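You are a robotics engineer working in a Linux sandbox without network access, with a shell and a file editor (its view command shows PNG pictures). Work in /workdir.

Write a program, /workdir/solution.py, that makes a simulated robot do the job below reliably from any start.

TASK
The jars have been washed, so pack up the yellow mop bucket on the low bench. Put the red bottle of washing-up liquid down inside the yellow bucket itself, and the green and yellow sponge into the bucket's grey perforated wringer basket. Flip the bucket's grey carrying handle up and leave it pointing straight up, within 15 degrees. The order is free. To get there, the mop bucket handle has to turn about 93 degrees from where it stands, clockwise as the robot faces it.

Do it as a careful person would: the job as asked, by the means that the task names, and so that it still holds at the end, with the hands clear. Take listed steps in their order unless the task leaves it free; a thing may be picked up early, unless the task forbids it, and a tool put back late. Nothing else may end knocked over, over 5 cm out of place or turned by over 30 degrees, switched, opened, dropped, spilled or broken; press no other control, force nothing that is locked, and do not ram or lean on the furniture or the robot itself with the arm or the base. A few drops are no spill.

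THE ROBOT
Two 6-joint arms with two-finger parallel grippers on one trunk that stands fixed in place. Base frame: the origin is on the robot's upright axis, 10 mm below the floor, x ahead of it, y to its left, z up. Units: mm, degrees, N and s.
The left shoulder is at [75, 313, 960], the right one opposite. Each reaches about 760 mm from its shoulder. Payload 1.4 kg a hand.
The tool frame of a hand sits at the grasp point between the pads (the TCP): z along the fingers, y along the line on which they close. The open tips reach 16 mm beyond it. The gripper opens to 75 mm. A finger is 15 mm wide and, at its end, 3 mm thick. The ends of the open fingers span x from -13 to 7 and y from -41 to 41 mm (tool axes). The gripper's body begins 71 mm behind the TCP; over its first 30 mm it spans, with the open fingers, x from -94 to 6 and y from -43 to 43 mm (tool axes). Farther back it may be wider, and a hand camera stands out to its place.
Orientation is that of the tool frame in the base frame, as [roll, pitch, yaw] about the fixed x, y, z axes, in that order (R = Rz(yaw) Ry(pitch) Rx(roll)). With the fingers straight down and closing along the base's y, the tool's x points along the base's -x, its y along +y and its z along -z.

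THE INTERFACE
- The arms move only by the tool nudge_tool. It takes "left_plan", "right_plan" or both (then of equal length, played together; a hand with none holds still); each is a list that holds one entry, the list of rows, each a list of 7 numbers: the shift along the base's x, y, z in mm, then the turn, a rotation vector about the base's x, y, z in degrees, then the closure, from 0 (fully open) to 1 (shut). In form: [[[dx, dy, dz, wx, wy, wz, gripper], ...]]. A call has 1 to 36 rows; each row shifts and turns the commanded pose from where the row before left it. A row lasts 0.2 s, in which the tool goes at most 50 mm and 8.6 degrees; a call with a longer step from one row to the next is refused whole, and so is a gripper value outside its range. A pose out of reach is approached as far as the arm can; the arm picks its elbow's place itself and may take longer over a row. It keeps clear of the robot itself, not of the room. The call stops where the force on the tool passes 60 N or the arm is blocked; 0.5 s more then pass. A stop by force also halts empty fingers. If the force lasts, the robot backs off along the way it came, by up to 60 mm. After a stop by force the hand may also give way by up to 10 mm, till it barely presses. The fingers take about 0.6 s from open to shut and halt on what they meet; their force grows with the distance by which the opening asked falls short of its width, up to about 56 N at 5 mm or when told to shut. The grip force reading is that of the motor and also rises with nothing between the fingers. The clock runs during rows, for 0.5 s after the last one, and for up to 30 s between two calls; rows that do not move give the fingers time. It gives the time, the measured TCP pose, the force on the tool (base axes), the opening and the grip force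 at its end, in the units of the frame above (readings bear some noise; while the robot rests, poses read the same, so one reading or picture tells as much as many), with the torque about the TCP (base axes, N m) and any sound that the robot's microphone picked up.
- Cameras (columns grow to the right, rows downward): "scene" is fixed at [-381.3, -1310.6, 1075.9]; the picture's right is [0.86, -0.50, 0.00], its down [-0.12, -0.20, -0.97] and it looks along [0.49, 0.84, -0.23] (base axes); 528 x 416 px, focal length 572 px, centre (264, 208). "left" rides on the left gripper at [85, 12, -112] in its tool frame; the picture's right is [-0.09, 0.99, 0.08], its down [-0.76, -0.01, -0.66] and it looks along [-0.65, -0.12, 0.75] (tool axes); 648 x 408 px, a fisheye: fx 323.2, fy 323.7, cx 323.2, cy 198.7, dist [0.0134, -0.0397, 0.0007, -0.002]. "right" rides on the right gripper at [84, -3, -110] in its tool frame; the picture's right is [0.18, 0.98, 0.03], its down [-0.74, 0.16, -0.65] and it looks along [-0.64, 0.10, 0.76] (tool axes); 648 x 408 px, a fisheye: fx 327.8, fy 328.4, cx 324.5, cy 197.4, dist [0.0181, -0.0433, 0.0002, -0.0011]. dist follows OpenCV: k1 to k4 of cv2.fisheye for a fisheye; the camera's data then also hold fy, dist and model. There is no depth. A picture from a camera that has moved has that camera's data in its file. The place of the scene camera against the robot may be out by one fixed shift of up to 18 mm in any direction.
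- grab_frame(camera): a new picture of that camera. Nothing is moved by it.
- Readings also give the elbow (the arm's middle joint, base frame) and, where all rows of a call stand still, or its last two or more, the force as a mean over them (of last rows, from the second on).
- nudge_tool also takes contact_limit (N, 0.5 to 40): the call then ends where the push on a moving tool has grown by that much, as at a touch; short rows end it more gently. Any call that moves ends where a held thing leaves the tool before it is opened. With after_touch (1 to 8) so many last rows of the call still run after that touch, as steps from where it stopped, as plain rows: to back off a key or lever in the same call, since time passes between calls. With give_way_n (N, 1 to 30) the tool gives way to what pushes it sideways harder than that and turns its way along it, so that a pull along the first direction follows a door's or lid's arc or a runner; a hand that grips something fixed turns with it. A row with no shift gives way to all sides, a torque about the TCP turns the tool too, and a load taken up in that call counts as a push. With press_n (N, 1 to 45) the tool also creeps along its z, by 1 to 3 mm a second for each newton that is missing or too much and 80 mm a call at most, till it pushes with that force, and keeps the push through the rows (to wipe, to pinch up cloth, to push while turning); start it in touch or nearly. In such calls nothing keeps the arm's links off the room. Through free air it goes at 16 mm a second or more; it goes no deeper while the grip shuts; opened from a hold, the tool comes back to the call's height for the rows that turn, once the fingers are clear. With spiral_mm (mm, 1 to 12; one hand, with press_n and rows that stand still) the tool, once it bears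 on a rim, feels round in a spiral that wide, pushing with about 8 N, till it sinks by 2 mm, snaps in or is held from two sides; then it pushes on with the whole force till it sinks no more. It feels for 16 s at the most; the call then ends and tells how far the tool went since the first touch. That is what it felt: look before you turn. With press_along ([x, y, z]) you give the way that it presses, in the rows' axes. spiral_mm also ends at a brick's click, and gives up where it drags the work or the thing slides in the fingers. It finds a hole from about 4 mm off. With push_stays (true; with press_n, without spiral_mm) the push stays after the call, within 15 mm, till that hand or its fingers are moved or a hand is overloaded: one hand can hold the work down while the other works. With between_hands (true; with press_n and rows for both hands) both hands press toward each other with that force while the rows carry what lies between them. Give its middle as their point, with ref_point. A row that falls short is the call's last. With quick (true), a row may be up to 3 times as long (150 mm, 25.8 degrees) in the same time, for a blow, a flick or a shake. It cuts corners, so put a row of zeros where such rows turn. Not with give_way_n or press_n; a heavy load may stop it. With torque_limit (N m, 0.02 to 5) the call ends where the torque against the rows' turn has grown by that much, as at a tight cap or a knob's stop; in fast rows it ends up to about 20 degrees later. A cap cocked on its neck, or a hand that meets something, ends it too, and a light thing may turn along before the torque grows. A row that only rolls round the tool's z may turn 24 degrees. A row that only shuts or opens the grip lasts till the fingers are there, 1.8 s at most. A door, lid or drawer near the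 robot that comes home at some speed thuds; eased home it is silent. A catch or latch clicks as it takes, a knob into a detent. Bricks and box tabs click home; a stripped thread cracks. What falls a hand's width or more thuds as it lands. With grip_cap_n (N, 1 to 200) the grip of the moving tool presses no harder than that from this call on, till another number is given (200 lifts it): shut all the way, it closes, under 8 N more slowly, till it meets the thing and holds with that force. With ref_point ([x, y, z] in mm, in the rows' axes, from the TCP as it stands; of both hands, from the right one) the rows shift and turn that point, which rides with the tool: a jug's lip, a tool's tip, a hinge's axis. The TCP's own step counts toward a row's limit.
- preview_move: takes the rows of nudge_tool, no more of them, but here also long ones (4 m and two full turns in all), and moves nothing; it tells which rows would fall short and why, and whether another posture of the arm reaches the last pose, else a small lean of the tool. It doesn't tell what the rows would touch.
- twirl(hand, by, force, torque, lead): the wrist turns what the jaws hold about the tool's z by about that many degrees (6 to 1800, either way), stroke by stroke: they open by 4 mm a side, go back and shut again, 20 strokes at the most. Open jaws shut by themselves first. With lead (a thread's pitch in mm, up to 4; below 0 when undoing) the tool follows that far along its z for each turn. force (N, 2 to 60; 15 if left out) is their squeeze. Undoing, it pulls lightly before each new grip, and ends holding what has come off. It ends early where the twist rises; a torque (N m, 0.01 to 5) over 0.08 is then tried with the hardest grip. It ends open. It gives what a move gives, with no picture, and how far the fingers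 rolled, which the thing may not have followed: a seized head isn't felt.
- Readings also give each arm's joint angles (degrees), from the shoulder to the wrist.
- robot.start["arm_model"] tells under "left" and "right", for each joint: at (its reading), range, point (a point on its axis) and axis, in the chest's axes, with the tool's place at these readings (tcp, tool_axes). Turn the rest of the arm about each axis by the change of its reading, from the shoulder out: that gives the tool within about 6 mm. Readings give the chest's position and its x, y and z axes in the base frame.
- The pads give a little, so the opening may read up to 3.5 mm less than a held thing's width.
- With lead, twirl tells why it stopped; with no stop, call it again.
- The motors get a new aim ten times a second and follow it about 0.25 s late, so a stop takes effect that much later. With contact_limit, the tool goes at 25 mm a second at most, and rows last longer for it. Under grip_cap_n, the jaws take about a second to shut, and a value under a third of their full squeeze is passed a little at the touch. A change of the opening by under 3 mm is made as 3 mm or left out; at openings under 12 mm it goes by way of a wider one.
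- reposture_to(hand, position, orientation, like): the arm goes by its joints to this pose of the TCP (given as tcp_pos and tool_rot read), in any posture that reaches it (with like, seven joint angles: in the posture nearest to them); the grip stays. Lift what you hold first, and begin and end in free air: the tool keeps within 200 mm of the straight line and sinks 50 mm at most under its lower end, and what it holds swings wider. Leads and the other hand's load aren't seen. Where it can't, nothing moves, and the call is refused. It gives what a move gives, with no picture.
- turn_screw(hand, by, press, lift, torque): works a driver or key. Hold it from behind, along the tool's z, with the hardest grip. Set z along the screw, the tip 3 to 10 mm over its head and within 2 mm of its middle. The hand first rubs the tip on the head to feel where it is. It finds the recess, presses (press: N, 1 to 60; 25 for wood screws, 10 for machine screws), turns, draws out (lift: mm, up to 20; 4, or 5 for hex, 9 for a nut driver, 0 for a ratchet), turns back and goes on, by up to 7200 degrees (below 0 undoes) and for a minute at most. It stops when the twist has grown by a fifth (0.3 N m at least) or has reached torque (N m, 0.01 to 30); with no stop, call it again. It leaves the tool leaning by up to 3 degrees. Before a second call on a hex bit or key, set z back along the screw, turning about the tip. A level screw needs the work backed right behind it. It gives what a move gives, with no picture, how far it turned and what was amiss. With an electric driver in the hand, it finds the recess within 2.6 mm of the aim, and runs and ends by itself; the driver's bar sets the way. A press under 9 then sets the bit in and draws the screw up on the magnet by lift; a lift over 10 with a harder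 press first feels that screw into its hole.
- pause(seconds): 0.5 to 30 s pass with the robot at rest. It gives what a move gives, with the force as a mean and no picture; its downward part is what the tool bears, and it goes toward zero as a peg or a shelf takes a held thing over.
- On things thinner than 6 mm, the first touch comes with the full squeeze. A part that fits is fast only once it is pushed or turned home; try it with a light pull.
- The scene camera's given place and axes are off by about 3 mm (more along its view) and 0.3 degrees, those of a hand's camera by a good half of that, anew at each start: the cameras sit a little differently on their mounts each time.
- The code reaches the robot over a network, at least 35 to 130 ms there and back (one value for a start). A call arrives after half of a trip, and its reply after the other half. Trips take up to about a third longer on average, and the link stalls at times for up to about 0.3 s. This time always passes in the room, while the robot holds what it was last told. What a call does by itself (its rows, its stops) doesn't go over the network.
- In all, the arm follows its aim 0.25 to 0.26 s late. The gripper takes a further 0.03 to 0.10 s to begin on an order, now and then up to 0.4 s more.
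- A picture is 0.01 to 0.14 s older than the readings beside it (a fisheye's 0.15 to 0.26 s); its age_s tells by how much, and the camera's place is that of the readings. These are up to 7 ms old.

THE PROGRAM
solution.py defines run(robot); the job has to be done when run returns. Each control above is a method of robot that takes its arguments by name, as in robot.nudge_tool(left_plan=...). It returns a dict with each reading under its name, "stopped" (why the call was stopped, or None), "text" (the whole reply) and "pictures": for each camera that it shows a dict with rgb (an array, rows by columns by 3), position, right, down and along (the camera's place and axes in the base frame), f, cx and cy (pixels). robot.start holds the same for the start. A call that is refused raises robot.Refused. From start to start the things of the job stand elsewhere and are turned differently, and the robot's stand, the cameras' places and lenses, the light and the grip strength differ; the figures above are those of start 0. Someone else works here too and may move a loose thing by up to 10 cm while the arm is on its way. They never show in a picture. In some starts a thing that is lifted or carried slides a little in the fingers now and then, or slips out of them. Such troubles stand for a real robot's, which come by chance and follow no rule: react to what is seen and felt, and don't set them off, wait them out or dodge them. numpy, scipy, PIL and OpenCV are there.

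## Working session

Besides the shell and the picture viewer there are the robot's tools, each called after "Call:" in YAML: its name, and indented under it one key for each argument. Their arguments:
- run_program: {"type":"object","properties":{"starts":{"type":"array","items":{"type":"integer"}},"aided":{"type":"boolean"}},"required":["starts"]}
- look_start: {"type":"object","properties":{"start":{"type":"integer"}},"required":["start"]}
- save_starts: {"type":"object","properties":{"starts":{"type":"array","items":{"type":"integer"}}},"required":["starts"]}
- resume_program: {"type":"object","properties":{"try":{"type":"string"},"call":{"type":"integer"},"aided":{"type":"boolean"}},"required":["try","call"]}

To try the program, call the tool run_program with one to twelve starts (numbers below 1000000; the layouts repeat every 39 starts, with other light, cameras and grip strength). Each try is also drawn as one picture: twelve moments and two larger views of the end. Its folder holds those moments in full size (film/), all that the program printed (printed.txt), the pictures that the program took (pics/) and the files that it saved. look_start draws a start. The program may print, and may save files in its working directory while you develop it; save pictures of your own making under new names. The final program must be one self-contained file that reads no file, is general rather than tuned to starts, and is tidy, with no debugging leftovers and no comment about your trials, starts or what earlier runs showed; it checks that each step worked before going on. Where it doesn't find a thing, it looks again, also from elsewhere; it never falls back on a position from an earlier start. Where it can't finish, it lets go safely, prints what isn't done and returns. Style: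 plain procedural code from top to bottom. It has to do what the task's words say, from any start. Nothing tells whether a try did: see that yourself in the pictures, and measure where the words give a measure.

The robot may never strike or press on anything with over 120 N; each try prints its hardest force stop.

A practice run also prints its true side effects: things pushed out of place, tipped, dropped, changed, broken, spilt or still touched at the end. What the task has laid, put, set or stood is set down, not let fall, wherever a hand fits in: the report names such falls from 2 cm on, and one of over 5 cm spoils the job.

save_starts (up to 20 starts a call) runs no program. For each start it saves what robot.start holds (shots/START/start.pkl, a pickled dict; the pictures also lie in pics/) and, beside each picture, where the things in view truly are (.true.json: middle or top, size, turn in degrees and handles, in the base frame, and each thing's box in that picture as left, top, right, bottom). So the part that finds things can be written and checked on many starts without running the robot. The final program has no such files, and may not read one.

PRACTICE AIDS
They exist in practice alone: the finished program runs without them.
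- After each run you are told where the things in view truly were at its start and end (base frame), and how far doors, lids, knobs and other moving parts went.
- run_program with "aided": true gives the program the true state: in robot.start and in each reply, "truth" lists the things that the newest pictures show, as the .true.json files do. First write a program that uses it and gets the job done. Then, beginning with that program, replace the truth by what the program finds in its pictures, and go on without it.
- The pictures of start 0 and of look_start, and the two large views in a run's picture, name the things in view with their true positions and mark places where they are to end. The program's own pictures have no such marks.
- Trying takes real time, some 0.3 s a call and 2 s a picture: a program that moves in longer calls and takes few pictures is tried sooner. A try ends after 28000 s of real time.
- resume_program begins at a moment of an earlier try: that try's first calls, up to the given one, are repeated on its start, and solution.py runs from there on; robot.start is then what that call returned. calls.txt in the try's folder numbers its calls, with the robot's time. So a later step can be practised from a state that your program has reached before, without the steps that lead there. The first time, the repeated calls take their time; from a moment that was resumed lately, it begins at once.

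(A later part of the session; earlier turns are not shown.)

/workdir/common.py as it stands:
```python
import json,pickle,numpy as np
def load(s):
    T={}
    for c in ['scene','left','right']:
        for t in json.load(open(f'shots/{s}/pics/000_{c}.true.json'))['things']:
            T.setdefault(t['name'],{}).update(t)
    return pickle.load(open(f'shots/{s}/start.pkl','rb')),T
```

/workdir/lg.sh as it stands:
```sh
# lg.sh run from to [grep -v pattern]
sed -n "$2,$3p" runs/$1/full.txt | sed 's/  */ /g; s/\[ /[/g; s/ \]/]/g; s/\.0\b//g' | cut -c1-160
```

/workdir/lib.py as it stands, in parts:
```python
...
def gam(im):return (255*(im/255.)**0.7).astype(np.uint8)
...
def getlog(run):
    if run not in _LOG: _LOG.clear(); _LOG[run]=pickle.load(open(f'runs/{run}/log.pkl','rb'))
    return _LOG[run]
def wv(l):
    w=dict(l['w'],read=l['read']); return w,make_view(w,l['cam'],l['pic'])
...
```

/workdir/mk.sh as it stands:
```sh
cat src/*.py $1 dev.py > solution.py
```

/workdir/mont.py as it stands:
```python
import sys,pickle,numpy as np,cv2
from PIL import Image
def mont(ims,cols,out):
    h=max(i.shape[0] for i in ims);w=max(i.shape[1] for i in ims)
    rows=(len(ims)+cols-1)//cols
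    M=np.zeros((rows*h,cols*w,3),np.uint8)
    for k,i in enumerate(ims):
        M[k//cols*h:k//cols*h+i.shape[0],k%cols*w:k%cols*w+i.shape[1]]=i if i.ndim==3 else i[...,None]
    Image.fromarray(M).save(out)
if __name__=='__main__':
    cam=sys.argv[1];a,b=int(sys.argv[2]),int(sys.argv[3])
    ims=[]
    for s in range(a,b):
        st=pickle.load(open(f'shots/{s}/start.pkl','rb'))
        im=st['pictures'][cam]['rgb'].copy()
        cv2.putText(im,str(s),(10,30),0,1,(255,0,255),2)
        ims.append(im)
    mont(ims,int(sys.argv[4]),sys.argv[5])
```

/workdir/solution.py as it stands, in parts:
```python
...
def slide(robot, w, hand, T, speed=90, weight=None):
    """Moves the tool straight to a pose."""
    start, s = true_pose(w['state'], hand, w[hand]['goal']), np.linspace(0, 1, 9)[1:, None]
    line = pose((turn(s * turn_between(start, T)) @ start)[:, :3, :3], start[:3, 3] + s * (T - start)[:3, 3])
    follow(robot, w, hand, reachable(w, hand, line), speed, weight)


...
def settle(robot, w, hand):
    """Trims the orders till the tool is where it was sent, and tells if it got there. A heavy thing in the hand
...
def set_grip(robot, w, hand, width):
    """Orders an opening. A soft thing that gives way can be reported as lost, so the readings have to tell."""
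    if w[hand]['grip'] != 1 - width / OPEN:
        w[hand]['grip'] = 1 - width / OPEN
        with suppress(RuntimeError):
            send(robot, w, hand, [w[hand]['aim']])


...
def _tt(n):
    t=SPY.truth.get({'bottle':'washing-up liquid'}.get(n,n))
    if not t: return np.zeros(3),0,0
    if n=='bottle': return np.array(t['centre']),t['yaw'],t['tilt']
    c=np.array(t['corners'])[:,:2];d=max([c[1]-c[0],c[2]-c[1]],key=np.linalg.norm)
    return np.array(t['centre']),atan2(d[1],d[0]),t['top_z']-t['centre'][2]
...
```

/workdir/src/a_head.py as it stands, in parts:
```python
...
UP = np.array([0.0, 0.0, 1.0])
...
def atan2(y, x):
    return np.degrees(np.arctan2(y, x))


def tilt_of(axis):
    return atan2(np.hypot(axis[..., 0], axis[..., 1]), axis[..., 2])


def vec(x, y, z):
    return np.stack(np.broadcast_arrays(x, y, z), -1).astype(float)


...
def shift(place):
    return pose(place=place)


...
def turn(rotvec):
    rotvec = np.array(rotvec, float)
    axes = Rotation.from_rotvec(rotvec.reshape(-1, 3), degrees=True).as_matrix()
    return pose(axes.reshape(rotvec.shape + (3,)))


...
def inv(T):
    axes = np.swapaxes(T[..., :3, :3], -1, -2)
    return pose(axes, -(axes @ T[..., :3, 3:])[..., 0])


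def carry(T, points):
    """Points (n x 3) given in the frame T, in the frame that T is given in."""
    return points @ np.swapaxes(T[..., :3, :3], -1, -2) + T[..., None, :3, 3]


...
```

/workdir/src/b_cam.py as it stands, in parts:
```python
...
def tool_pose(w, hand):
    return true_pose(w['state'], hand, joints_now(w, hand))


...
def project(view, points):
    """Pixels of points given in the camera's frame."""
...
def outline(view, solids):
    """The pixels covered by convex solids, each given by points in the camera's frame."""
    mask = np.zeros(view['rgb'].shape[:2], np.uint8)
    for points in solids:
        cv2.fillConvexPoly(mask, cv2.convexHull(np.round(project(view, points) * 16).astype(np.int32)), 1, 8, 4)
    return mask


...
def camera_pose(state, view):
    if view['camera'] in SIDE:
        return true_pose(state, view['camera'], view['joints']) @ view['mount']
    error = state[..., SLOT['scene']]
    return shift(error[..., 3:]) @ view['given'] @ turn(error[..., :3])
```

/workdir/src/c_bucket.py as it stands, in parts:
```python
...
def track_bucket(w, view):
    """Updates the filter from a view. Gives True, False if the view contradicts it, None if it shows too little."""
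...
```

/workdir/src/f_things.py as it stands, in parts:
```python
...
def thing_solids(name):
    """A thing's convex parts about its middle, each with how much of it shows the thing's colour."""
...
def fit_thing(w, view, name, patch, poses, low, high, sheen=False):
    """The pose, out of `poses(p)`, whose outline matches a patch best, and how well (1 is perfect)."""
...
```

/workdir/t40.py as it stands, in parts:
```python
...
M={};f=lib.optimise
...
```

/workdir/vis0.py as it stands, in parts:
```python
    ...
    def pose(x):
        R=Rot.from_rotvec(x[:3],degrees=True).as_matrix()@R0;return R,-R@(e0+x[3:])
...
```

View /workdir/runs/059_start7839/film.png

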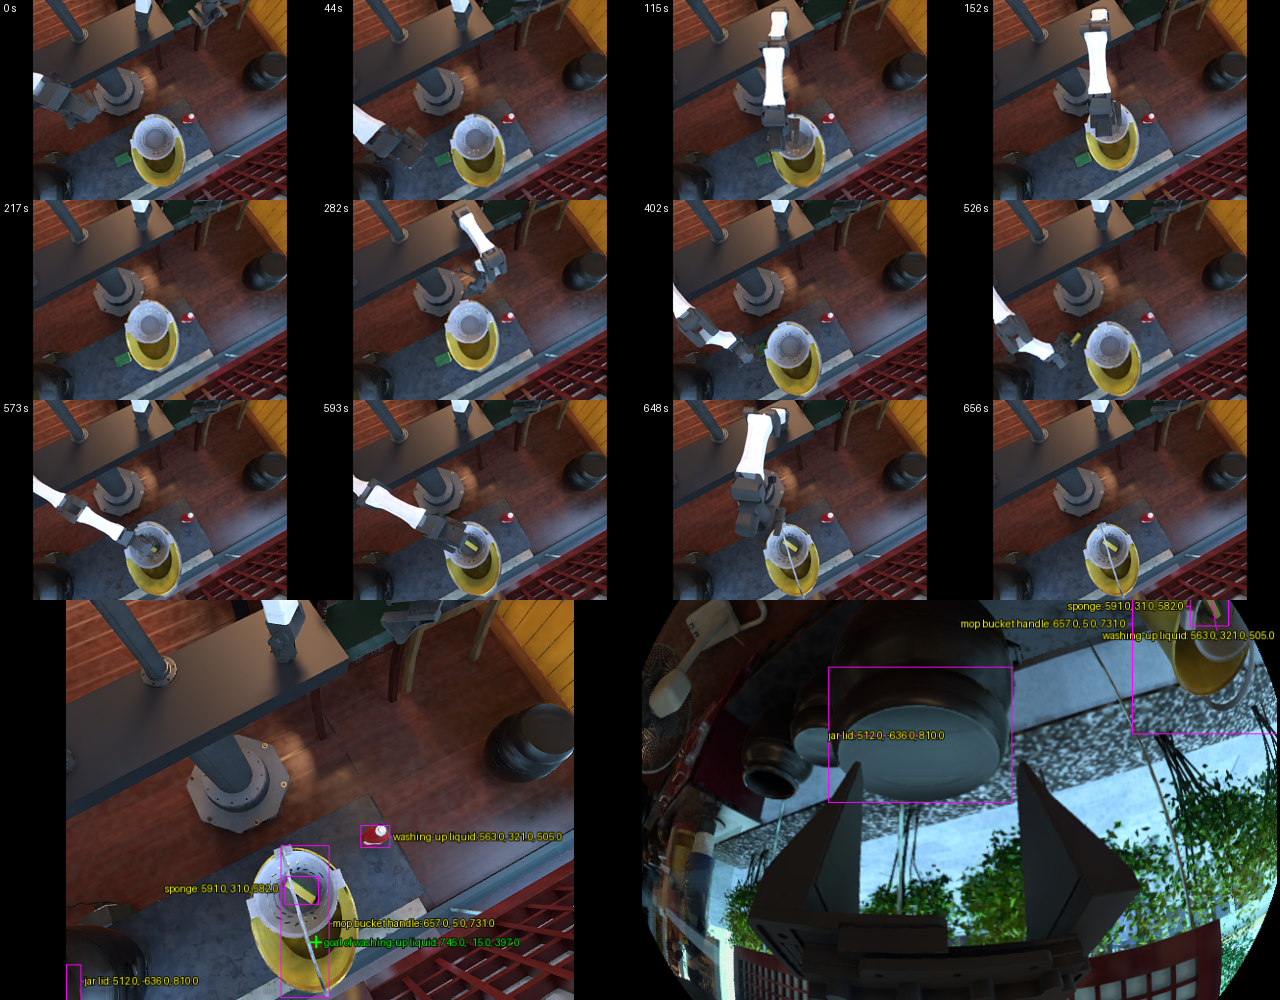

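```bash
cd /workdir && grep -n "Mishap\|standup\|SEARCH\|spot bottle\|drawn\|plan bottle\|place\|thud\|refit bottle\|grip take" runs/060_start7839/full.txt | sed 's/  */ /g; s/\[ /[/g; s/ \]/]/g; s/\.0\b//g; s/ c[0-9]* t[0-9]*\]/]/; s/\. / /g' | cut -c1-140 | head -70; grep -n "^MOST_DRAWN" src/a_head.py
```

```text
3:[6] spot bottle left [10.9 -11.7 -2.1] dyaw -4 tilt 0/0 0.76 B [8.6 -7.8 -5.1] [635, 53] 93
7:[11] spot bottle left [11.4 -6.2 -1.1] dyaw -2 tilt 0/0 0.46 B [12 -8.4 -4.1] [635, 53] 93
8:[11] plan bottle left [0 67.8] q [4 78 94 -38 95 3.] held [65 0 57.]
9:[11] plan bottle left [0 46.1] q [11 79 85 -20 124 33.] held [65 0 57.]
10:[11] plan bottle left [0 18.7] q [6 78 93 -35 105 12.] held [65 0 57.]
11:[11] plan bottle left [0 18.5] q [11 79 84 -17 124 34.] held [63 -0 59.]
12:[11] plan bottle left [0 11.8] q [14 89 54 30 139 74.] held [65 0 57.]
13:[11] plan bottle left [0 2.7] q [10 79 77 -3 122 41.] held [57 0 65.]
29:SEARCH 22 True [27.2 -25.6 2.3 -6.] B [12.7 -9.3 -1.6] [546, 66] 93
30:drawn [-110 33.5 0.] [-88.3 12.9 2.7] 162 B [12.7 -9.3 -1.6] [546, 66] 93
31:[24] spot bottle left [13.9 -7.4 2.2] dyaw -1 tilt 0/0 0.43 B [13 -9.5 -0.8] [546, 66] 93
32:[24] plan bottle left [0 9.9] q [13 79 81 -6 132 48.] held [65 0 57.]
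33:[24] plan bottle left [0 0.7] q [9 75 84 -8 116 33.] held [54 0 68.]
34:[24] plan bottle left [0 0.5] q [8 75 84 -8 114 32.] held [53 -0 68.]
50:drawn [-30.5 9.7 0.] [-107.8 5.7 3.] 162 B [13.4 -10 -0.6] [526, 59] 93
51:[34] spot bottle left [16 -8.3 2.4] dyaw -1 tilt 0/0 0.46 B [13.3 -10.5 -0.6] [526, 59] 93
52:[34] plan bottle left [0 5.2] q [10 75 89 -17 120 34.] held [61 0 61.]
53:[34] plan bottle left [0 1.1] q [8 74 87 -12 115 31.] held [55 0 67.]
69:drawn [-14.9 4.7 0.] [-112.7 -0.8 2.9] 162 B [13.4 -11.1 -0.8] [521, 53] 93
70:[44] spot bottle left [14.4 -9.1 2.2] dyaw -1 tilt 0/0 0.49 B [13.5 -11.3 -0.8] [521, 53] 93
71:[44] plan bottle left [0 7.5] q [11 78 86 -20 124 35.] held [65 0 57.]
72:[44] plan bottle left [0 3.6] q [9 77 86 -17 118 31.] held [60 0 62.]
88:drawn [-12.3 3.9 0.] [-100.5 -3.4 2.9] 162 B [13 -10.8 -0.8] [534, 50] 93
89:[54] spot bottle left [11.9 -7.6 2.2] dyaw 2 tilt 0/0 0.52 B [13 -10.5 -0.8] [534, 50] 93
90:[54] plan bottle left [0 18.7] q [2 78 93 -37 87 -3.] held [64 -0 58.]
91:[54] plan bottle left [0 3.8] q [9 78 85 -19 116 28.] held [60 0 62.]
107:drawn [-24 7.5 0.] [-99.3 -3.8 2.9] 164 B [12.7 -11.5 -0.7] [536, 51] 93
108:[64] spot bottle left [11.4 -7.5 2.3] dyaw 1 tilt 0/0 0.52 B [12.6 -11.2 -0.7] [536, 51] 93
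109:[64] plan bottle left [0 15.8] q [2 78 93 -38 87 -3.] held [65 0 57.]
110:[64] plan bottle left [0 3.6] q [10 79 82 -14 119 32.] held [60 0 63.]
126:drawn [-24.6 7 0.] [-99.2 -13.3 2.9] 163 B [18 -11.6 -0.7] [531, 42] 93
127:[74] spot bottle left [14 -7.8 2.3] dyaw 0 tilt 0/0 0.48 B [12.6 -10.5 -0.7] [531, 42] 93
128:[74] plan bottle left [0 11.] q [13 82 72 5 136 57.] held [65 0 57.]
129:[74] plan bottle left [0 1.6] q [9 76 85 -14 115 29.] held [57 0 66.]
145:drawn [-27.5 8.2 0.] [-106.1 -11 2.9] 165 B [12.9 -11 -0.7] [524, 45] 93
146:[84] spot bottle left [10.4 -8.1 2.3] dyaw 1 tilt 0/0 0.51 B [12.7 -10.9 -0.7] [524, 45] 93
147:[84] plan bottle left [0 9.2] q [12 81 78 -8 131 45.] held [65 0 57.]
148:[84] plan bottle left [0 2.8] q [9 78 83 -13 118 32.] held [59 0 64.]
164:drawn [-19.6 5.2 0.] [-98.8 -14.9 2.9] 165 B [12.7 -11.4 -0.7] [532, 42] 93
165:[94] spot bottle left [9.8 -7.6 2.3] dyaw 2 tilt 0/0 0.47 B [12.3 -11.4 -0.7] [532, 42] 93
166:[94] plan bottle left [0 17.5] q [3 78 93 -36 90 -0.] held [64 0 58.]
167:[94] plan bottle left [0 2.8] q [10 79 81 -11 119 34.] held [58 0 64.]
183:drawn [-26.9 6.8 0.] [-100.1 -24.3 2.9] 165 B [18.5 -11.5 -0.7] [525, 33] 93
184:[104] spot bottle left [13.5 -7.6 2.3] dyaw 0 tilt 0/0 0.46 B [13.6 -11 -0.7] [525, 33] 93
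185:[104] plan bottle left [0 12.8] q [2 77 96 -39 87 -3.] held [65 0 57.]
186:[104] plan bottle left [0 1.3] q [9 77 81 -6 119 37.] held [55 0 67.]
202:drawn [-28.2 7.3 0.] [-104 -27.6 2.9] 166 B [12.9 -11.1 -0.6] [522, 30] 93
203:[114] spot bottle left [7.4 -8.1 2.4] dyaw 2 tilt 0/0 0.5 B [12.6 -10.8 -0.6] [522, 30] 93
204:[114] plan bottle left [0 12.3] q [13 85 65 14 137 63.] held [65 0 57.]
205:[114] plan bottle left [0 3.2] q [10 79 81 -11 119 35.] held [59 0 63.]
221:drawn [-24.8 6.1 0.] [-138 -14 2.9] 171 B [-13.3 13.9 -0.6] [514, 19] 93
222:[128] spot bottle left [2.4 6.8 2.4] dyaw -1 tilt 0/0 0.59 B [-11.8 8.1 -0.6] [514, 19] 93
223:[128] plan bottle left [0 1.] q [10 78 79 -4 120 37.] held [55 0 67.]
224:[129] refit bottle [-0.6 -4.2 -5.2] 0.94 was [2.4 6.8 2.4] dyaw -1 tilt 0/0 B [-6.3 3.5 -0.6] [514, 19] 93
226:[130] refit bottle [-1.4 1 -1.6] 0.95 was [1.8 2.6 -2.9] dyaw -1 tilt 0/0 B [-4.2 2.1 -0.6] [514, 19] 93
230:[131] grip take_hold l lag [-0.2 1.4 -3.1] w 29.7 55.9 B [-4.2 2.1 -0.6] [514, 19] 93
232:[131] place 11.9 [-107.1 -39 16.7 10.3 -0.1 -0.1] l lag [0.7 -0.2 1.9] w 29.7 56.3 W 7.9 [4.8 6 -4.8] dyaw -2 tilt 1/1
233:[133] place 14.6 [-102.2 -46.6 18.1 10.6 -0.1 -0.2] l lag [4.9 -2.8 9.7] w 29.4 56.3 W 7.9 [31.1 0.3 9.5] dyaw -1 tilt 2/2
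234:Mishap: the place for the bottle is out of reach
235:! 338 heard: thud, thud, thud
236:Mishap: stopped in row 22 (left hand): the held thing left the tool; the commanded pose is now the measured one
238:[139] spot bottle left None 0.95 B [14.6 -8.9 -0.9] [521, 6] 93
239:[140] spot bottle left None 0.95 B [14.4 -8.3 -0.9] [521, 6] 93
240:[141] spot bottle scene [665.3 -44.2 473.1] dyaw 89 tilt 0/90 0.37 B [13.4 -9.3 -0.9] [521, 6] 93
241:[142] spot bottle left None 0.37 B [12.8 -9.5 -0.9] [521, 6] 93
242:[143] spot bottle right None 0.37 B [11.2 -8.3 -0.7] [521, 6] 93
243:[144] spot bottle scene None -5.78 B [11.8 -8.8 -0.6] [521, 6] 93
244:[145] spot bottle right None -5.78 B [10.8 -10.1 -0.1] [521, 6] 93
245:[146] spot bottle scene None -5.76 B [10.7 -9.5 -0.1] [521, 6] 93
246:[147] spot bottle left None -5.76 B [11.7 -9.9 -0.1] [521, 6] 93
26:MOST_DRAWN = 120.0  # how far the bucket may be drawn near for a while
```

```bash
cd /workdir && sh lg.sh 060_start7839 14 28 | sed 's/ B \[[^]]*\]//; s/ c[0-9]* t[0-9]*\]/]/'; echo; sh lg.sh 060_start7839 73 87 | sed 's/ B \[[^]]*\]//; s/ c[0-9]* t[0-9]*\]/]/'; grep -l "" runs/*start0/full.txt runs/*start39/full.txt runs/*start3900/full.txt runs/*start1014/full.txt 2>/dev/null | tail -4 | while read f; do echo $f; grep -h "drawn\|plan bottle" $f | sed 's/  */ /g; s/ q .*//; s/ B \[[^]]*\]//; s/^\[[^]]*\]//' | tr '\n' ';' | cut -c1-520; echo; done
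```

```text
[11] push left [drag] 0 [-0. 0. 0. 0.]
[11] push right [drag] 1 [2. -0. -1. 21.]
[11] push left [-186. 0. 120.] 1554 [-6.9 61.9 67.1 2.7 -0.1]
[11] push right [-186. 0. 120.] 1369 [18.7 65.1 113.7 2.3 0.2]
[12] push left [drag] 0 [0. 0. -0. 0.]
[14] mv drag l lag [1.1 -1.2 0.2] w 75 0 [635, 53] 93
[14] mv drag l lag [0.3 -1.4 -0.2] w 75 0 [635, 53] 93
[15] grip drag l lag [12.6 -6. 0.3] w 39.3 55.5 [642, 49] 93
[15] mv drag l lag [14.7 -5.7 2.3] w 38.4 56.1 [643, 48] 93
[15] mv drag l lag [20.5 -8.8 5.] w 37.7 56 [543, 72] 93
[15] mv drag l lag [20.2 -8.5 4.4] w 37.7 55.9 [521, 78] 93
[15] mv drag l lag [24.2 -12.2 3.7] w 37.7 56.1 [547, 66] 93
[15] fl relax l lag [3.7 -3.1 0.1] w 37.7 55.6 [548, 66] 93
[16] grip drag l lag [4. -3.1 0.2] w 74.8 0.2 [546, 66] 93
[16] mv drag l lag [-3.3 2.5 -1.1] w 74.8 0.1 [546, 66] 93

[44] push left [drag] 0 [0. 0. -0. -0.]
[44] push right [drag] 0 [0. -0. -0. 2.]
[44] push left [-186. 0. 120.] 780 [-6.6 65.6 31.3 4.9 -0.1]
[44] push right [-186. 0. 120.] 534 [0.1 59.2 79.5 4.8 0.5]
[45] push left [drag] 0 [0. -0. -0. -0.]
[47] mv drag l lag [1.5 -0.7 -0.6] w 75 0 [521, 53] 93
[47] mv drag l lag [1. -1.1 -0.4] w 75 0.1 [521, 53] 93
[48] grip drag l lag [13.9 -5.5 -0.3] w 38.9 56.6 [533, 49] 93
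[48] mv drag l lag [16.1 -7. 4.] w 37.7 56.3 [535, 49] 93
[48] mv drag l lag [18.2 -7.3 3.9] w 37.5 55.6 [526, 54] 93
[48] mv drag l lag [20.7 -7.8 4.] w 37.5 55.8 [511, 61] 93
[48] mv drag l lag [26.4 -9.5 3.1] w 37.5 56.4 [535, 50] 93
[48] fl relax l lag [4.4 -1.4 0.2] w 37.5 56.2 [537, 49] 93
[49] grip drag l lag [4.7 -1.7 0.4] w 75 0.1 [534, 50] 93
[49] mv drag l lag [0.3 1.6 -0.3] w 75 0 [534, 50] 93
runs/018_start0/full.txt
 plan bottle left [ 0. 97.6]; plan bottle left [ 0. 49.6]; plan bottle left [ 0. 35.1]; plan bottle left [ 0. 18.4]; plan bottle left [ 0. 18.6]; plan bottle left [0. 5.5];drawn 125 106 157 [530.0, 67.0] 93.0; plan bottle left [0. 7.6]; plan bottle left [0. 8.5];drawn -124 7 162 [618.0, 20.0] 93.0;

runs/019_start0/full.txt
 plan bottle left [ 0. 83.4]; plan bottle left [ 0. 40.7]; plan bottle left [ 0. 19.1]; plan bottle left [ 0. 18.8]; plan bottle left [0. 8.8]; plan bottle left [0. 1.8];drawn 110 97 161 [540.0, 72.0] 93.0; plan bottle left [0. 8.5]; plan bottle left [ 0. 10.2]; plan bottle left [ 0. 17.5]; plan bottle left [ 0. 15.3]; plan bottle left [ 0. 11.1];drawn -97 6 165 [623.0, 35.0] 93.0;

runs/020_start0/full.txt
 plan bottle left [ 0. 61.8]; plan bottle left [ 0. 40.7]; plan bottle left [ 0. 18.8]; plan bottle left [ 0. 19.]; plan bottle left [0. 8.3]; plan bottle left [0. 0.4];drawn 115 89 164 [549.0, 73.0] 93.0; plan bottle left [0. 9.4]; plan bottle left [0. 0.];drawn 30 106 165 [533.0, 75.0] 93.0; plan bottle left [0. 4.5]; plan bottle left [0. 0.5];drawn 14 108 165 [530.0, 76.0] 93.0; plan bottle left [0. 3.6];drawn -108 11 167 [619.0, 37.0] 93.0;

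runs/024_start0/full.txt
 plan bottle left [ 0. 74.9]; plan bottle left [ 0. 47.]; plan bottle left [ 0. 20.1]; plan bottle left [ 0. 19.4]; plan bottle left [ 0. 14.5]; plan bottle left [0. 3.3];drawn [-110. 33.5 0. ] [-97.6 23.4 -0.2] 162 [540.0, 77.0] 93.0; plan bottle left [ 0. 11.8]; plan bottle left [0. 4.1];drawn [-19. 5.9 0. ] [-114. 26.5 -0.1] 162 [523.0, 80.0] 93.0; plan bottle left [0. 4.1];drawn [113.5 -27.5 0. ] [ 1.8 -4.5 -0.1] 166 [637.0, 47.0] 93.0;
```

```bash
cd /workdir && export OMP_NUM_THREADS=1 OPENBLAS_NUM_THREADS=1 && sh lg.sh 060_start7839 213 221 | sed 's/ c[0-9]* t[0-9]*\]/]/' | cut -c1-110; python - <<'E' 2>&1 | tail -20
from lib import *
import lib
L=getlog('060_start7839');ff=lib.fit_bucket;M=[]
lib.fit_bucket=lambda *a:(lambda r:(M.append(r),r)[1])(ff(*a))
np.set_printoptions(precision=0)
for i in range(120,138):
    w,v=wv(L[i]);M.clear();p=np.array(L[i]['truth']['mop bucket handle']['pivot'][:2]);e=w['state'][:2]-p;r=track_bucket(w,v)
    print(i,L[i]['tag'][-16:],L[i]['cam'][0],r,[(int(m['hits']),int(m['expected']),int(m['surprise'])) for m in M],e,w['state'][:2]-p,round(w['state'][3]))
E
```

```text
[118] grip drag l lag [10.5 -3.5 -1.4] w 39.3 53.2 B [7.6 -6.8 -0.6] [527, 26] 93
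[118] mv drag l lag [12.1 -4.1 4.1] w 38.2 46.2 B [6.6 -4.8 -5.6] [528, 24] 93
[118] mv drag l lag [18.3 -7. 2.3] w 38 45.1 B [24.6 -7.8 -5.6] [510, 27] 93
[118] mv drag l lag [18.1 -6.8 2.6] w 38 44.5 B [43.6 -10.8 -4.6] [491, 30] 93
[118] mv drag l lag [19.2 -10.2 0.9] w 38.2 46.1 B [23.6 -0.8 -0.6] [511, 20] 93
[118] fl relax l lag [4.7 -3.5 -1.2] w 38 45.7 B [20.6 0.2 -0.6] [514, 19] 93
[119] grip drag l lag [4.6 -3.6 -1.1] w 75 0.1 B [20.6 0.2 -0.6] [514, 19] 93
[119] mv drag l lag [-1.6 1.3 -1.3] w 75 0 B [20.6 0.2 -0.6] [514, 19] 93
drawn [-24.8 6.1 0.] [-138. -14. 2.9] 171 B [-13.3 13.9 -0.6] [514, 19] 93
120 ket/bucket_stays l True [(21, 62, 6), (41, 58, 4)] [-4.  6.] [-11.  14.] 170
121 ket/bucket_stays s False [(118, 123, 32), (118, 123, 24)] [-11.  14.] [-11.  14.] 170
122 ket/bucket_stays l True [(40, 58, 0), (43, 58, 0)] [-11.  14.] [-11.  15.] 171
123 ket/bucket_stays r True [(16, 39, 11), (46, 47, 4)] [-11.  14.] [-12.   4.] 168
124 t_bucket/inspect l True [(44, 115, 11), (65, 129, 5)] [-11.  15.] [-13.  14.] 171
125 c313 free_hands s False [(108, 116, 42), (110, 119, 32)] [-13.  14.] [-13.  14.] 171
126 c314 free_hands l True [(66, 131, 0), (65, 132, 0)] [-13.  14.] [-14.  15.] 171
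127 c315 free_hands r True [(7, 36, 5), (47, 48, 4)] [-13.  14.] [-14.   6.] 170
128 nd_thing/inspect l True [(9, 124, 2), (96, 120, 8)] [-14.  15.] [-12.   8.] 169
129 319 pack/pick_up l True [(56, 123, 9), (110, 145, 10)] [-12.   8.] [-6.  4.] 168
130 321 pack/pick_up l True [(71, 101, 2), (89, 106, 4)] [-6.  4.] [-4.  2.] 167
131  take_hold/_grip l True [(59, 93, 4), (57, 91, 0)] [-4.  2.] [-2.  2.] 167
132 _in/bucket_stays l None [(0, 0, 0), (0, 0, 0)] [-4.  2.] [-4.  2.] 167
133 _in/bucket_stays s True [(79, 120, 11), (81, 120, 9)] [-4.  2.] [ 13. -11.] 166
134 c337 free_hands s True [(81, 120, 0), (81, 121, 0)] [ 13. -11.] [ 13. -11.] 165
135 c341 free_hands s True [(17, 121, 1), (125, 130, 18)] [6. 2.] [ 13. -11.] 167
136 s_packed/inspect l True [(88, 107, 3), (89, 108, 1)] [ 13. -11.] [ 14. -10.] 166
137 s_packed/inspect l True [(86, 153, 15), (142, 154, 9)] [ 14. -10.] [18. -9.] 166
```

```bash
cd /workdir && export OMP_NUM_THREADS=1 OPENBLAS_NUM_THREADS=1 && cat > t90.py <<'E'
from lib import *
np.set_printoptions(precision=0)
tot=0;n=0
for f in sorted(glob.glob('runs/*/calls.pkl')):
    if f<'runs/020': continue
    C=pickle.load(open(f,'rb'));held=False;last={}
    for k,(name,kw,r) in enumerate(C):
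        if 'left_width' not in r: continue
        h=26<r['left_width']<33 and r['left_grasp_force']>25
        if h and not held: t0=r['t'];z0=r['left_tcp_pos'][2];n+=1
        if held: tot+=r['t']-last['t']
        if held and not h and name=='nudge_tool' and kw.get('left_plan',[[[0]*7]])[0][-1][6]==1:
            print(f[5:-10],k,f"held {last['t']-t0:.0f}..{r['t']-t0:.0f}s up {last['left_tcp_pos'][2]-z0:.0f}..{r['left_tcp_pos'][2]-z0:.0f} w {last['left_width']}>{r['left_width']} F {last['left_grasp_force']}",(r['stopped'] or '')[8:20])
        held=h;last=r
print(n,tot)
E
python t90.py 2>&1 | tail -48
```

```text
022_start24 73 held 0..3s up 0..57 w 29.9>0.0 F 49.5 in row 9 (le
023_start38 125 held 9..18s up 39..300 w 29.7>23.0 F 50.3 
026_start6 34 held 0..3s up 0..64 w 30.0>0.0 F 53.2 in row 11 (l
026_start6 53 held 0..3s up 0..54 w 30.0>0.0 F 53.9 in row 9 (le
033_start14 90 held 0..3s up 0..56 w 29.1>0.0 F 53.1 in row 9 (le
033_start14 107 held 0..2s up 0..39 w 30.4>15.1 F 51.9 in row 8 (le
034_start32 29 held 8..12s up 134..224 w 30.0>0.0 F 53.3 in row 19 (l
036_start114 34 held 0..2s up 0..45 w 30.8>0.0 F 54.1 in row 7 (le
036_start85 69 held 0..2s up 0..46 w 30.4>0.0 F 56.0 in row 7 (le
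036_start85 83 held 0..3s up 0..48 w 30.2>0.0 F 56.5 in row 9 (le
037_start114 106 held 0..3s up 0..47 w 30.8>0.0 F 53.7 in row 8 (le
037_start114 171 held 0..3s up 0..44 w 30.2>0.0 F 53.5 in row 7 (le
037_start114 185 held 0..2s up 0..44 w 32.2>0.0 F 47.2 in row 8 (le
037_start6 159 held 0..3s up 0..53 w 29.9>0.0 F 54.2 in row 9 (le
037_start6 221 held 0..3s up 0..53 w 30.9>0.0 F 53.6 in row 9 (le
037_start6 239 held 0..3s up 0..52 w 32.1>0.0 F 53.7 in row 9 (le
037_start82 56 held 0..2s up 0..45 w 30.0>0.0 F 53.7 in row 8 (le
037_start82 96 held 0..2s up 0..41 w 29.0>0.0 F 54.2 in row 7 (le
037_start82 110 held 0..2s up 0..40 w 29.1>0.0 F 53.8 in row 7 (le
037_start85 196 held 0..2s up 0..43 w 30.2>0.0 F 55.9 in row 7 (le
038_start81 30 held 0..3s up 0..49 w 30.1>0.0 F 56.2 in row 9 (le
038_start81 46 held 0..2s up 0..48 w 30.1>0.0 F 56.1 in row 8 (le
038_start87 187 held 0..3s up 0..60 w 30.0>0.0 F 50.9 in row 10 (l
038_start87 201 held 0..3s up 0..52 w 30.0>0.0 F 51.3 in row 9 (le
038_start87 244 held 0..3s up 0..58 w 30.2>0.0 F 50.3 in row 10 (l
041_start88 118 held 0..3s up 0..75 w 30.1>0.0 F 58.0 in row 11 (l
042_start49 60 held 7..16s up 42..304 w 28.5>0.0 F 57.9 in row 27 (l
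043_start2040 56 held 0..2s up 0..49 w 30.0>16.7 F 55.0 
043_start2050 130 held 0..2s up 0..43 w 30.0>0.0 F 56.2 in row 6 (le
044_start2040 37 held 0..2s up 0..37 w 30.0>16.0 F 54.7 in row 7 (le
054_start7827 31 held 0..3s up 0..67 w 29.7>0.0 F 55.0 in row 11 (l
055_start7833 35 held 0..2s up 0..50 w 30.2>0.0 F 52.6 in row 8 (le
055_start7833 49 held 0..3s up 0..47 w 30.2>0.0 F 52.3 in row 8 (le
056_start2049 34 held 0..3s up 0..52 w 30.2>0.0 F 57.5 in row 9 (le
056_start2049 86 held 0..3s up 0..38 w 30.0>16.8 F 58.0 
058_start7813 37 held 6..7s up 44..24 w 29.9>17.0 F 60.1 
060_start7839 338 held 40..45s up 397..363 w 29.0>0.0 F 55.4 in row 22 (l
269 7620.599999999992
```

```bash
cd /workdir && export OMP_NUM_THREADS=1 OPENBLAS_NUM_THREADS=1 && cat > t91.py <<'E'
from lib import *
np.set_printoptions(precision=1)
rows=[]
for f in sorted(glob.glob('runs/*/calls.pkl')):
    if f<'runs/039' : continue
    C=pickle.load(open(f,'rb'));cur=[]
    for k,(name,kw,r) in enumerate(C):
        if 'left_width' not in r: continue
        h=26<r['left_width']<33 and r['left_grasp_force']>25
        t=[t for t in r.get('truth') or [] if t['name']=='washing-up liquid']
        if h:
            T=pose(Rotation.from_euler('xyz',r['left_tool_rot'],degrees=True).as_matrix(),np.array(r['left_tcp_pos']))
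            cur.append((r['t'],r['left_width'],t[0]['tilt'] if t else -1,(r['left_tcp_pos'][2]-t[0]['centre'][2]) if t else np.nan,tilt_of(-T[:3,2])))
        elif cur:
            c=np.array(cur);cur=[]
            if len(c)>4: rows.append((f[5:-10],c))
print(len(rows));W=np.array([[c[:2,1].mean(),c[-4:-1,1].mean(),c[-1,0]-c[0,0],c[:,2].max(),c[0,4]] for f,c in rows])
print(np.percentile(W,[0,5,25,50,75,95],axis=0))
for f,c in sorted(rows,key=lambda r:r[1][:,1].min())[:9]:
    i=np.linspace(0,len(c)-1,7).astype(int);print(f,c[i,1],c[i,3].round(),c[0,4].round(),c[:,2].max())
print(np.corrcoef(W[:,0],W[:,4])[0,1])
E
python t91.py 2>&1 | tail -18
```

```text
82
[[27.3 26.7  5.7  0.   3.4]
 [28.8 28.5 12.6  0.  10.5]
 [29.9 29.7 29.4  2.  26. ]
 [30.  29.9 43.5  2.  30.4]
 [30.1 30.  49.4  4.  35.2]
 [31.  30.3 60.8 33.  42.6]]
043_start2041 [27.3 27.3 27.  26.7 26.7 26.7 26.7] [153. 157. 155. 161. 161. 162. 161.] 43.0 0.0
055_start7813 [28.2 27.9 27.5 27.2 27.2 27.2 27.2] [151. 155. 154. 160. 161. 159. 158.] 43.0 0.0
048_start2059 [28.8 28.4 27.8 27.6 27.6 27.5 27.5] [156. 160. 158. 159. 159. 160. 160.] 44.0 0.0
048_start2062 [28.2 28.2 28.2 28.2 28.2 28.2 28.2] [166. 169. 166. 166. 166. 162. 161.] 7.0 0.0
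042_start49 [29.  29.  28.5 28.5 28.5 28.5 28.5] [76. 76. 77. 76. 76. 76. 76.] 37.0 4.0
056_start7813 [29.2 28.9 28.9 28.9 28.9 28.9 28.9] [65. 62. 62. 61. 74. 75. 76.] 14.0 24.0
060_start7839 [29.7 29.7 29.7 29.7 29.4 29.4 29. ] [74. 74. 75. 75. 76. 87. 84.] 38.0 2.0
051_start3910 [29.8 29.8 29.6 29.6 29.1 29.1 29.1] [ 84.  84.  98.  95.  98. 101. 104.] 29.0 3.0
051_start3921 [32.3 31.9 29.1 29.1 29.1 29.1 29.1] [150. 155. 162. 162. 164. 161. 163.] 44.0 0.0
-0.07233122388250508
```

```bash
cd /workdir && export OMP_NUM_THREADS=1 OPENBLAS_NUM_THREADS=1 && cat > t92.py <<'E'
from lib import *
from PIL import Image
ims=[]
for f in sorted(glob.glob('runs/*/log.pkl')):
    if f<'runs/030': continue
    for l in pickle.load(open(f,'rb')):
        if 'take_hold' in l['tag'] and l['cam']=='left' and 26<l['read']['left_width']<33 and l['truth']['washing-up liquid']['tilt']<20:
            w,v=wv(l);c=project(v,carry(inv(v['mount']),np.zeros((1,3))))[0].astype(int)
            im=cv2.resize(gam(l['pic']['rgb'])[c[1]-75:c[1]+75,c[0]-80:c[0]+80],None,fx=1.6,fy=1.6)
            cv2.putText(im,f"{f[5:8]}_{f[14:-8]} {l['read']['left_width']}",(2,14),0,.5,(0,255,0),1);ims.append((l['read']['left_width'],im))
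ims.sort(key=lambda x:x[0]);print(len(ims));ims=[i for _,i in ims];ims=(ims[:7]+ims[-3:])
Image.fromarray(np.vstack([np.hstack(ims[:5]),np.hstack(ims[5:])])).save('v/a.png')
E
python t92.py 2>&1 | tail -3; ls runs/*/log.pkl | cut -d/ -f2 | tr '\n' ' ' | sed 's/start//g'
```

```text
17
004_18 004_21 005_33 006_18 006_24 006_4 007_18 008_18 009_2 009_28 009_35 010_0 010_10 010_11 010_15 010_20 010_24 010_27 010_29 010_30 010_34 010_8 010_9 011_23 011_28 011_32 012_10 012_28 018_10 018_18 021_7 022_16 022_18 023_32 023_35 023_37 025_24 026_19 026_32 026_35 026_6 027_32 027_35 030_35 031_14 034_32 035_35 036_81 039_50 041_128 048_2052 048_2060 050_3908 056_2049 057_2049 058_7813 060_7836 060_7839 
```

View /workdir/v/a.png

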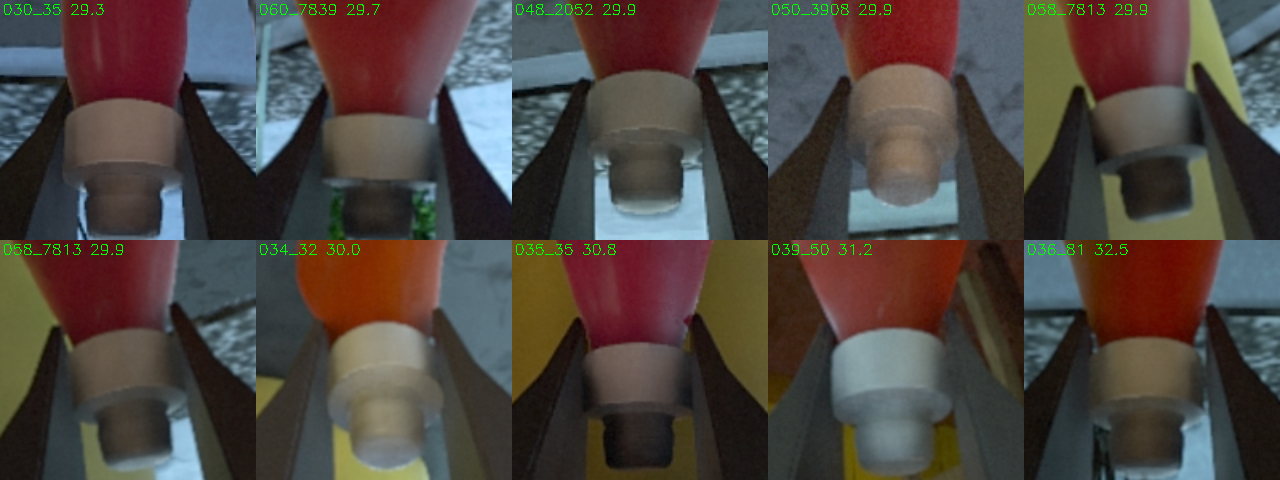

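```bash
cd /workdir && export OMP_NUM_THREADS=1 OPENBLAS_NUM_THREADS=1 && cat > t93.py <<'E'
from lib import *
from multiprocessing import Pool
np.set_printoptions(precision=0)
def one(f):
    out=[]
    for l in pickle.load(open(f,'rb')):
        if 'take_hold' in l['tag'] and l['cam']=='left' and 26<l['read']['left_width']<33 and l['truth']['washing-up liquid']['tilt']<20:
            w,v=wv(l);eye=camera_pose(w['state'],v);B=w['bottle'];T=tool_pose(w,'left')
            cov=outline(v,[carry(inv(eye)@B,p) for _,p in thing_solids('bottle')])*v['free']
            X,m=fit_thing(w,v,'bottle',np.argwhere(cov)[:,::-1],lambda p:shift(p[:,:3])@B@shift(90*UP)@turn(p[:,3:])@shift(-90*UP),[-15]*3+[-4]*3,[15]*3+[4]*3)
            H=inv(T)@X
            out.append((l['read']['left_width'],f[5:-8],carry(inv(T)@B,vec([0],0,90))[0],carry(H,vec([0],0,90))[0],round(float(atan2(-H[0,2],-H[2,2]))),round(float(m),2)))
    return out
for r in sorted(sum(Pool(2).map(one,[f for f in sorted(glob.glob('runs/*/log.pkl')) if f>sys.argv[1]]),[]),key=lambda r:r[0]): print(*r)
E
python t93.py runs/030 2>&1 | tail -20
```

```text
29.3 030_start35 [-5. -0. -8.] [-5. -2. -8.] 35 0.98
29.7 060_start7839 [-7. -1. -2.] [-12.  -7.   6.] 45 0.96
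29.9 048_start2052 [-5. -0. -2.] [-5.  1.  3.] 32 0.99
29.9 050_start3908 [-2. -0. -3.] [-6.  2.  5.] 15 0.98
29.9 058_start7813 [-4. -1. -2.] [-8. -3.  2.] 39 0.98
29.9 058_start7813 [-5. -0. -1.] [-9. -5.  5.] 34 0.98
30.0 034_start32 [-3. -1. -8.] [-7. -1. -5.] 10 0.97
30.0 048_start2060 [-3. -1. -1.] [-5. -5.  1.] 33 0.97
30.0 056_start2049 [-2.  1. -2.] [-4.  0.  1.] 13 0.98
30.0 056_start2049 [-4. -1. -2.] [-9. -2.  2.] 33 0.98
30.0 056_start2049 [-2. -0. -3.] [-4.  0.  3.] 13 0.98
30.2 056_start2049 [-5.  1. -3.] [-8. -0.  2.] 32 0.98
30.2 057_start2049 [-5. -0. -2.] [-5.  1. -1.] 12 0.98
30.2 060_start7836 [-5.  1. -2.] [-8. -4.  2.] 33 0.98
30.8 035_start35 [-6. -0. -8.] [-10.  -2.  -0.] 42 0.99
31.2 039_start50 [-5. -0. -2.] [-4. -3. -6.] 27 0.99
32.5 036_start81 [-7. -1. -4.] [-12.  -3.   3.] 34 0.98
```

```bash
cd /workdir && cat > dev_map.py <<'E'

def take_hold(robot,w,hand,name,grasp):
    out=[];c0=_tt('bottle')[0]
    for z in(0,-7,7):
        for x in(0,-4,-8,-12,-16,0,4,8,12):
            d=_tt('bottle')[0]-c0
            T=shift(d)@grasp@shift([-x,0,-z]);slide(robot,w,hand,T,60);settle(robot,w,hand);set_grip(robot,w,hand,0)
            W=np.mean([robot.pause(seconds=.5)['left_width'] for _ in range(2)]);robot.grab_frame(camera=hand);e=_tt('bottle')[0]-c0
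            p=carry(inv(tool_pose(w,hand))@shift(e)@w['bottle'],vec([0],0,90))[0]
            out.append(f"({p[0]:.0f},{p[2]:.0f}):{W:.1f}");set_grip(robot,w,hand,50)
        print('MAP',*out);out=[]
    print('MAP tilt',tilt_of(-grasp[:3,2]));raise SystemError
E
sh mk.sh && cat dev_map.py >> solution.py && python -c "import ast;ast.parse(open('solution.py').read())" && echo ok
```

```text
ok
```

Call:
run_program:
  starts: [7836,7842]
  aided: true

```text
start 7836: the program ran to its end; ended at 273 s after 265 calls; force stops 0; side effects: none; picture: runs/061_start7836/film.png
truly, at the start (base frame, mm): washing-up liquid middle [398.0, 289.0, 488.0], turned -96.0 degrees; mop bucket top [606.0, 91.0, 379.0], turned -158.0 degrees; sponge middle [502.0, -172.0, 392.0]; mop bucket top [462.0, 33.0, 532.0], turned -158.0 degrees; mop bucket handle middle [487.0, 144.0, 617.0], turned to 93.0 degrees (shut 93.0, open -93.0)
truly, at the end (base frame, mm): washing-up liquid middle [397.0, 284.0, 488.0], turned -85.0 degrees; mop bucket top [606.0, 91.0, 379.0], turned -158.0 degrees; sponge middle [502.0, -172.0, 392.0]; mop bucket top [462.0, 33.0, 532.0], turned -158.0 degrees; mop bucket handle middle [487.0, 144.0, 617.0], turned to 93.0 degrees (shut 93.0, open -93.0); mop bucket middle [522.0, 57.0, 520.0], turned -158.0 degrees; jar lid middle [590.0, -459.0, 792.0], turned -117.0 degrees
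truly, parts that move: mop bucket handle turns from 93 (shut) to -93 (open) degrees: 93 at the start, 93 to 93 on the way, 93 at the end
CRASH        ~~~~^^^^^^^^^^^^^^^^^^^^^^
CRASH   File "solution.py", line 1559, in pack
CRASH     pick_up(robot, w, hand, name, grasp)
CRASH     ~~~~~~~^^^^^^^^^^^^^^^^^^^^^^^^^^^^^
CRASH   File "solution.py", line 1423, in pick_up
CRASH     take_hold(robot, w, hand, name, grasp)
CRASH     ~~~~~~~~~^^^^^^^^^^^^^^^^^^^^^^^^^^^^^
CRASH   File "solution.py", line 1755, in take_hold
CRASH     print('MAP tilt',tilt_of(-grasp[:3,2]));raise SystemError
CRASH                                             ^^^^^^^^^^^^^^^^^
CRASH SystemError
CRASH

start 7842: the program ran to its end; ended at 251 s after 256 calls; force stops 0; side effects: none; picture: runs/061_start7842/film.png
truly, at the start (base frame, mm): washing-up liquid middle [523.0, 327.0, 494.0], turned -39.0 degrees; mop bucket top [608.0, 108.0, 385.0], turned -165.0 degrees; sponge middle [491.0, -197.0, 398.0]; mop bucket top [458.0, 68.0, 538.0], turned -165.0 degrees; mop bucket handle middle [497.0, 175.0, 623.0], turned to 93.0 degrees (shut 93.0, open -93.0)
truly, at the end (base frame, mm): washing-up liquid middle [521.0, 319.0, 494.0], turned -34.0 degrees; mop bucket top [608.0, 108.0, 385.0], turned -165.0 degrees; sponge middle [491.0, -197.0, 398.0]; mop bucket top [458.0, 68.0, 538.0], turned -165.0 degrees; mop bucket handle middle [497.0, 175.0, 623.0], turned to 93.0 degrees (shut 93.0, open -93.0); mop bucket middle [521.0, 85.0, 526.0], turned -165.0 degrees; jar lid middle [469.0, -541.0, 798.0], turned -83.0 degrees
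truly, parts that move: mop bucket handle turns from 93 (shut) to -93 (open) degrees: 93 at the start, 93 to 93 on the way, 93 at the end
CRASH        ~~~~^^^^^^^^^^^^^^^^^^^^^^
CRASH   File "solution.py", line 1559, in pack
CRASH     pick_up(robot, w, hand, name, grasp)
CRASH     ~~~~~~~^^^^^^^^^^^^^^^^^^^^^^^^^^^^^
CRASH   File "solution.py", line 1423, in pick_up
CRASH     take_hold(robot, w, hand, name, grasp)
CRASH     ~~~~~~~~~^^^^^^^^^^^^^^^^^^^^^^^^^^^^^
CRASH   File "solution.py", line 1755, in take_hold
CRASH     print('MAP tilt',tilt_of(-grasp[:3,2]));raise SystemError
CRASH                                             ^^^^^^^^^^^^^^^^^
CRASH SystemError
CRASH
```

```bash
cd /workdir && grep -h MAP runs/061*/full.txt
```

```text
MAP (-3,-3):30.2 (-10,-1):30.2 (-12,-1):30.6 (-15,-0):30.0 (-21,-2):30.2 (-2,-1):29.9 (-2,-1):29.9 (3,-1):29.9 (8,-2):29.5
MAP (-2,-10):29.5 (-3,-9):31.0 (-13,-8):35.3 (-16,-8):35.6 (-17,-7):33.5 (-4,-7):32.0 (-2,-7):31.0 (3,-8):29.5 (8,-8):28.8
MAP (-4,7):29.9 (-9,7):29.9 (-11,6):29.9 (-15,7):29.9 (-19,5):29.2 (-3,6):29.9 (1,5):29.9 (6,6):29.9 (9,5):29.5
MAP tilt 29.10196757241578
CRASH     print('MAP tilt',tilt_of(-grasp[:3,2]));raise SystemError
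MAP (-5,-1):30.3 (-10,-1):31.3 (-12,-2):31.3 (-15,-2):30.9 (-20,-1):30.3 (-5,-2):30.6 (-1,-2):30.3 (3,-2):29.9 (7,-2):28.9
MAP (-2,-7):30.3 (-8,-8):34.7 (-13,-8):36.0 (-17,-8):36.4 (-19,-8):36.4 (-2,-9):30.9 (-1,-9):29.6 (2,-10):29.2 (6,-9):28.6
MAP (-7,6):29.9 (-8,6):29.9 (-13,7):29.9 (-16,7):29.6 (-21,8):27.5 (-3,6):29.9 (0,6):29.9 (4,6):29.9 (9,6):28.9
MAP tilt 29.822467309670177
CRASH     print('MAP tilt',tilt_of(-grasp[:3,2]));raise SystemError
```

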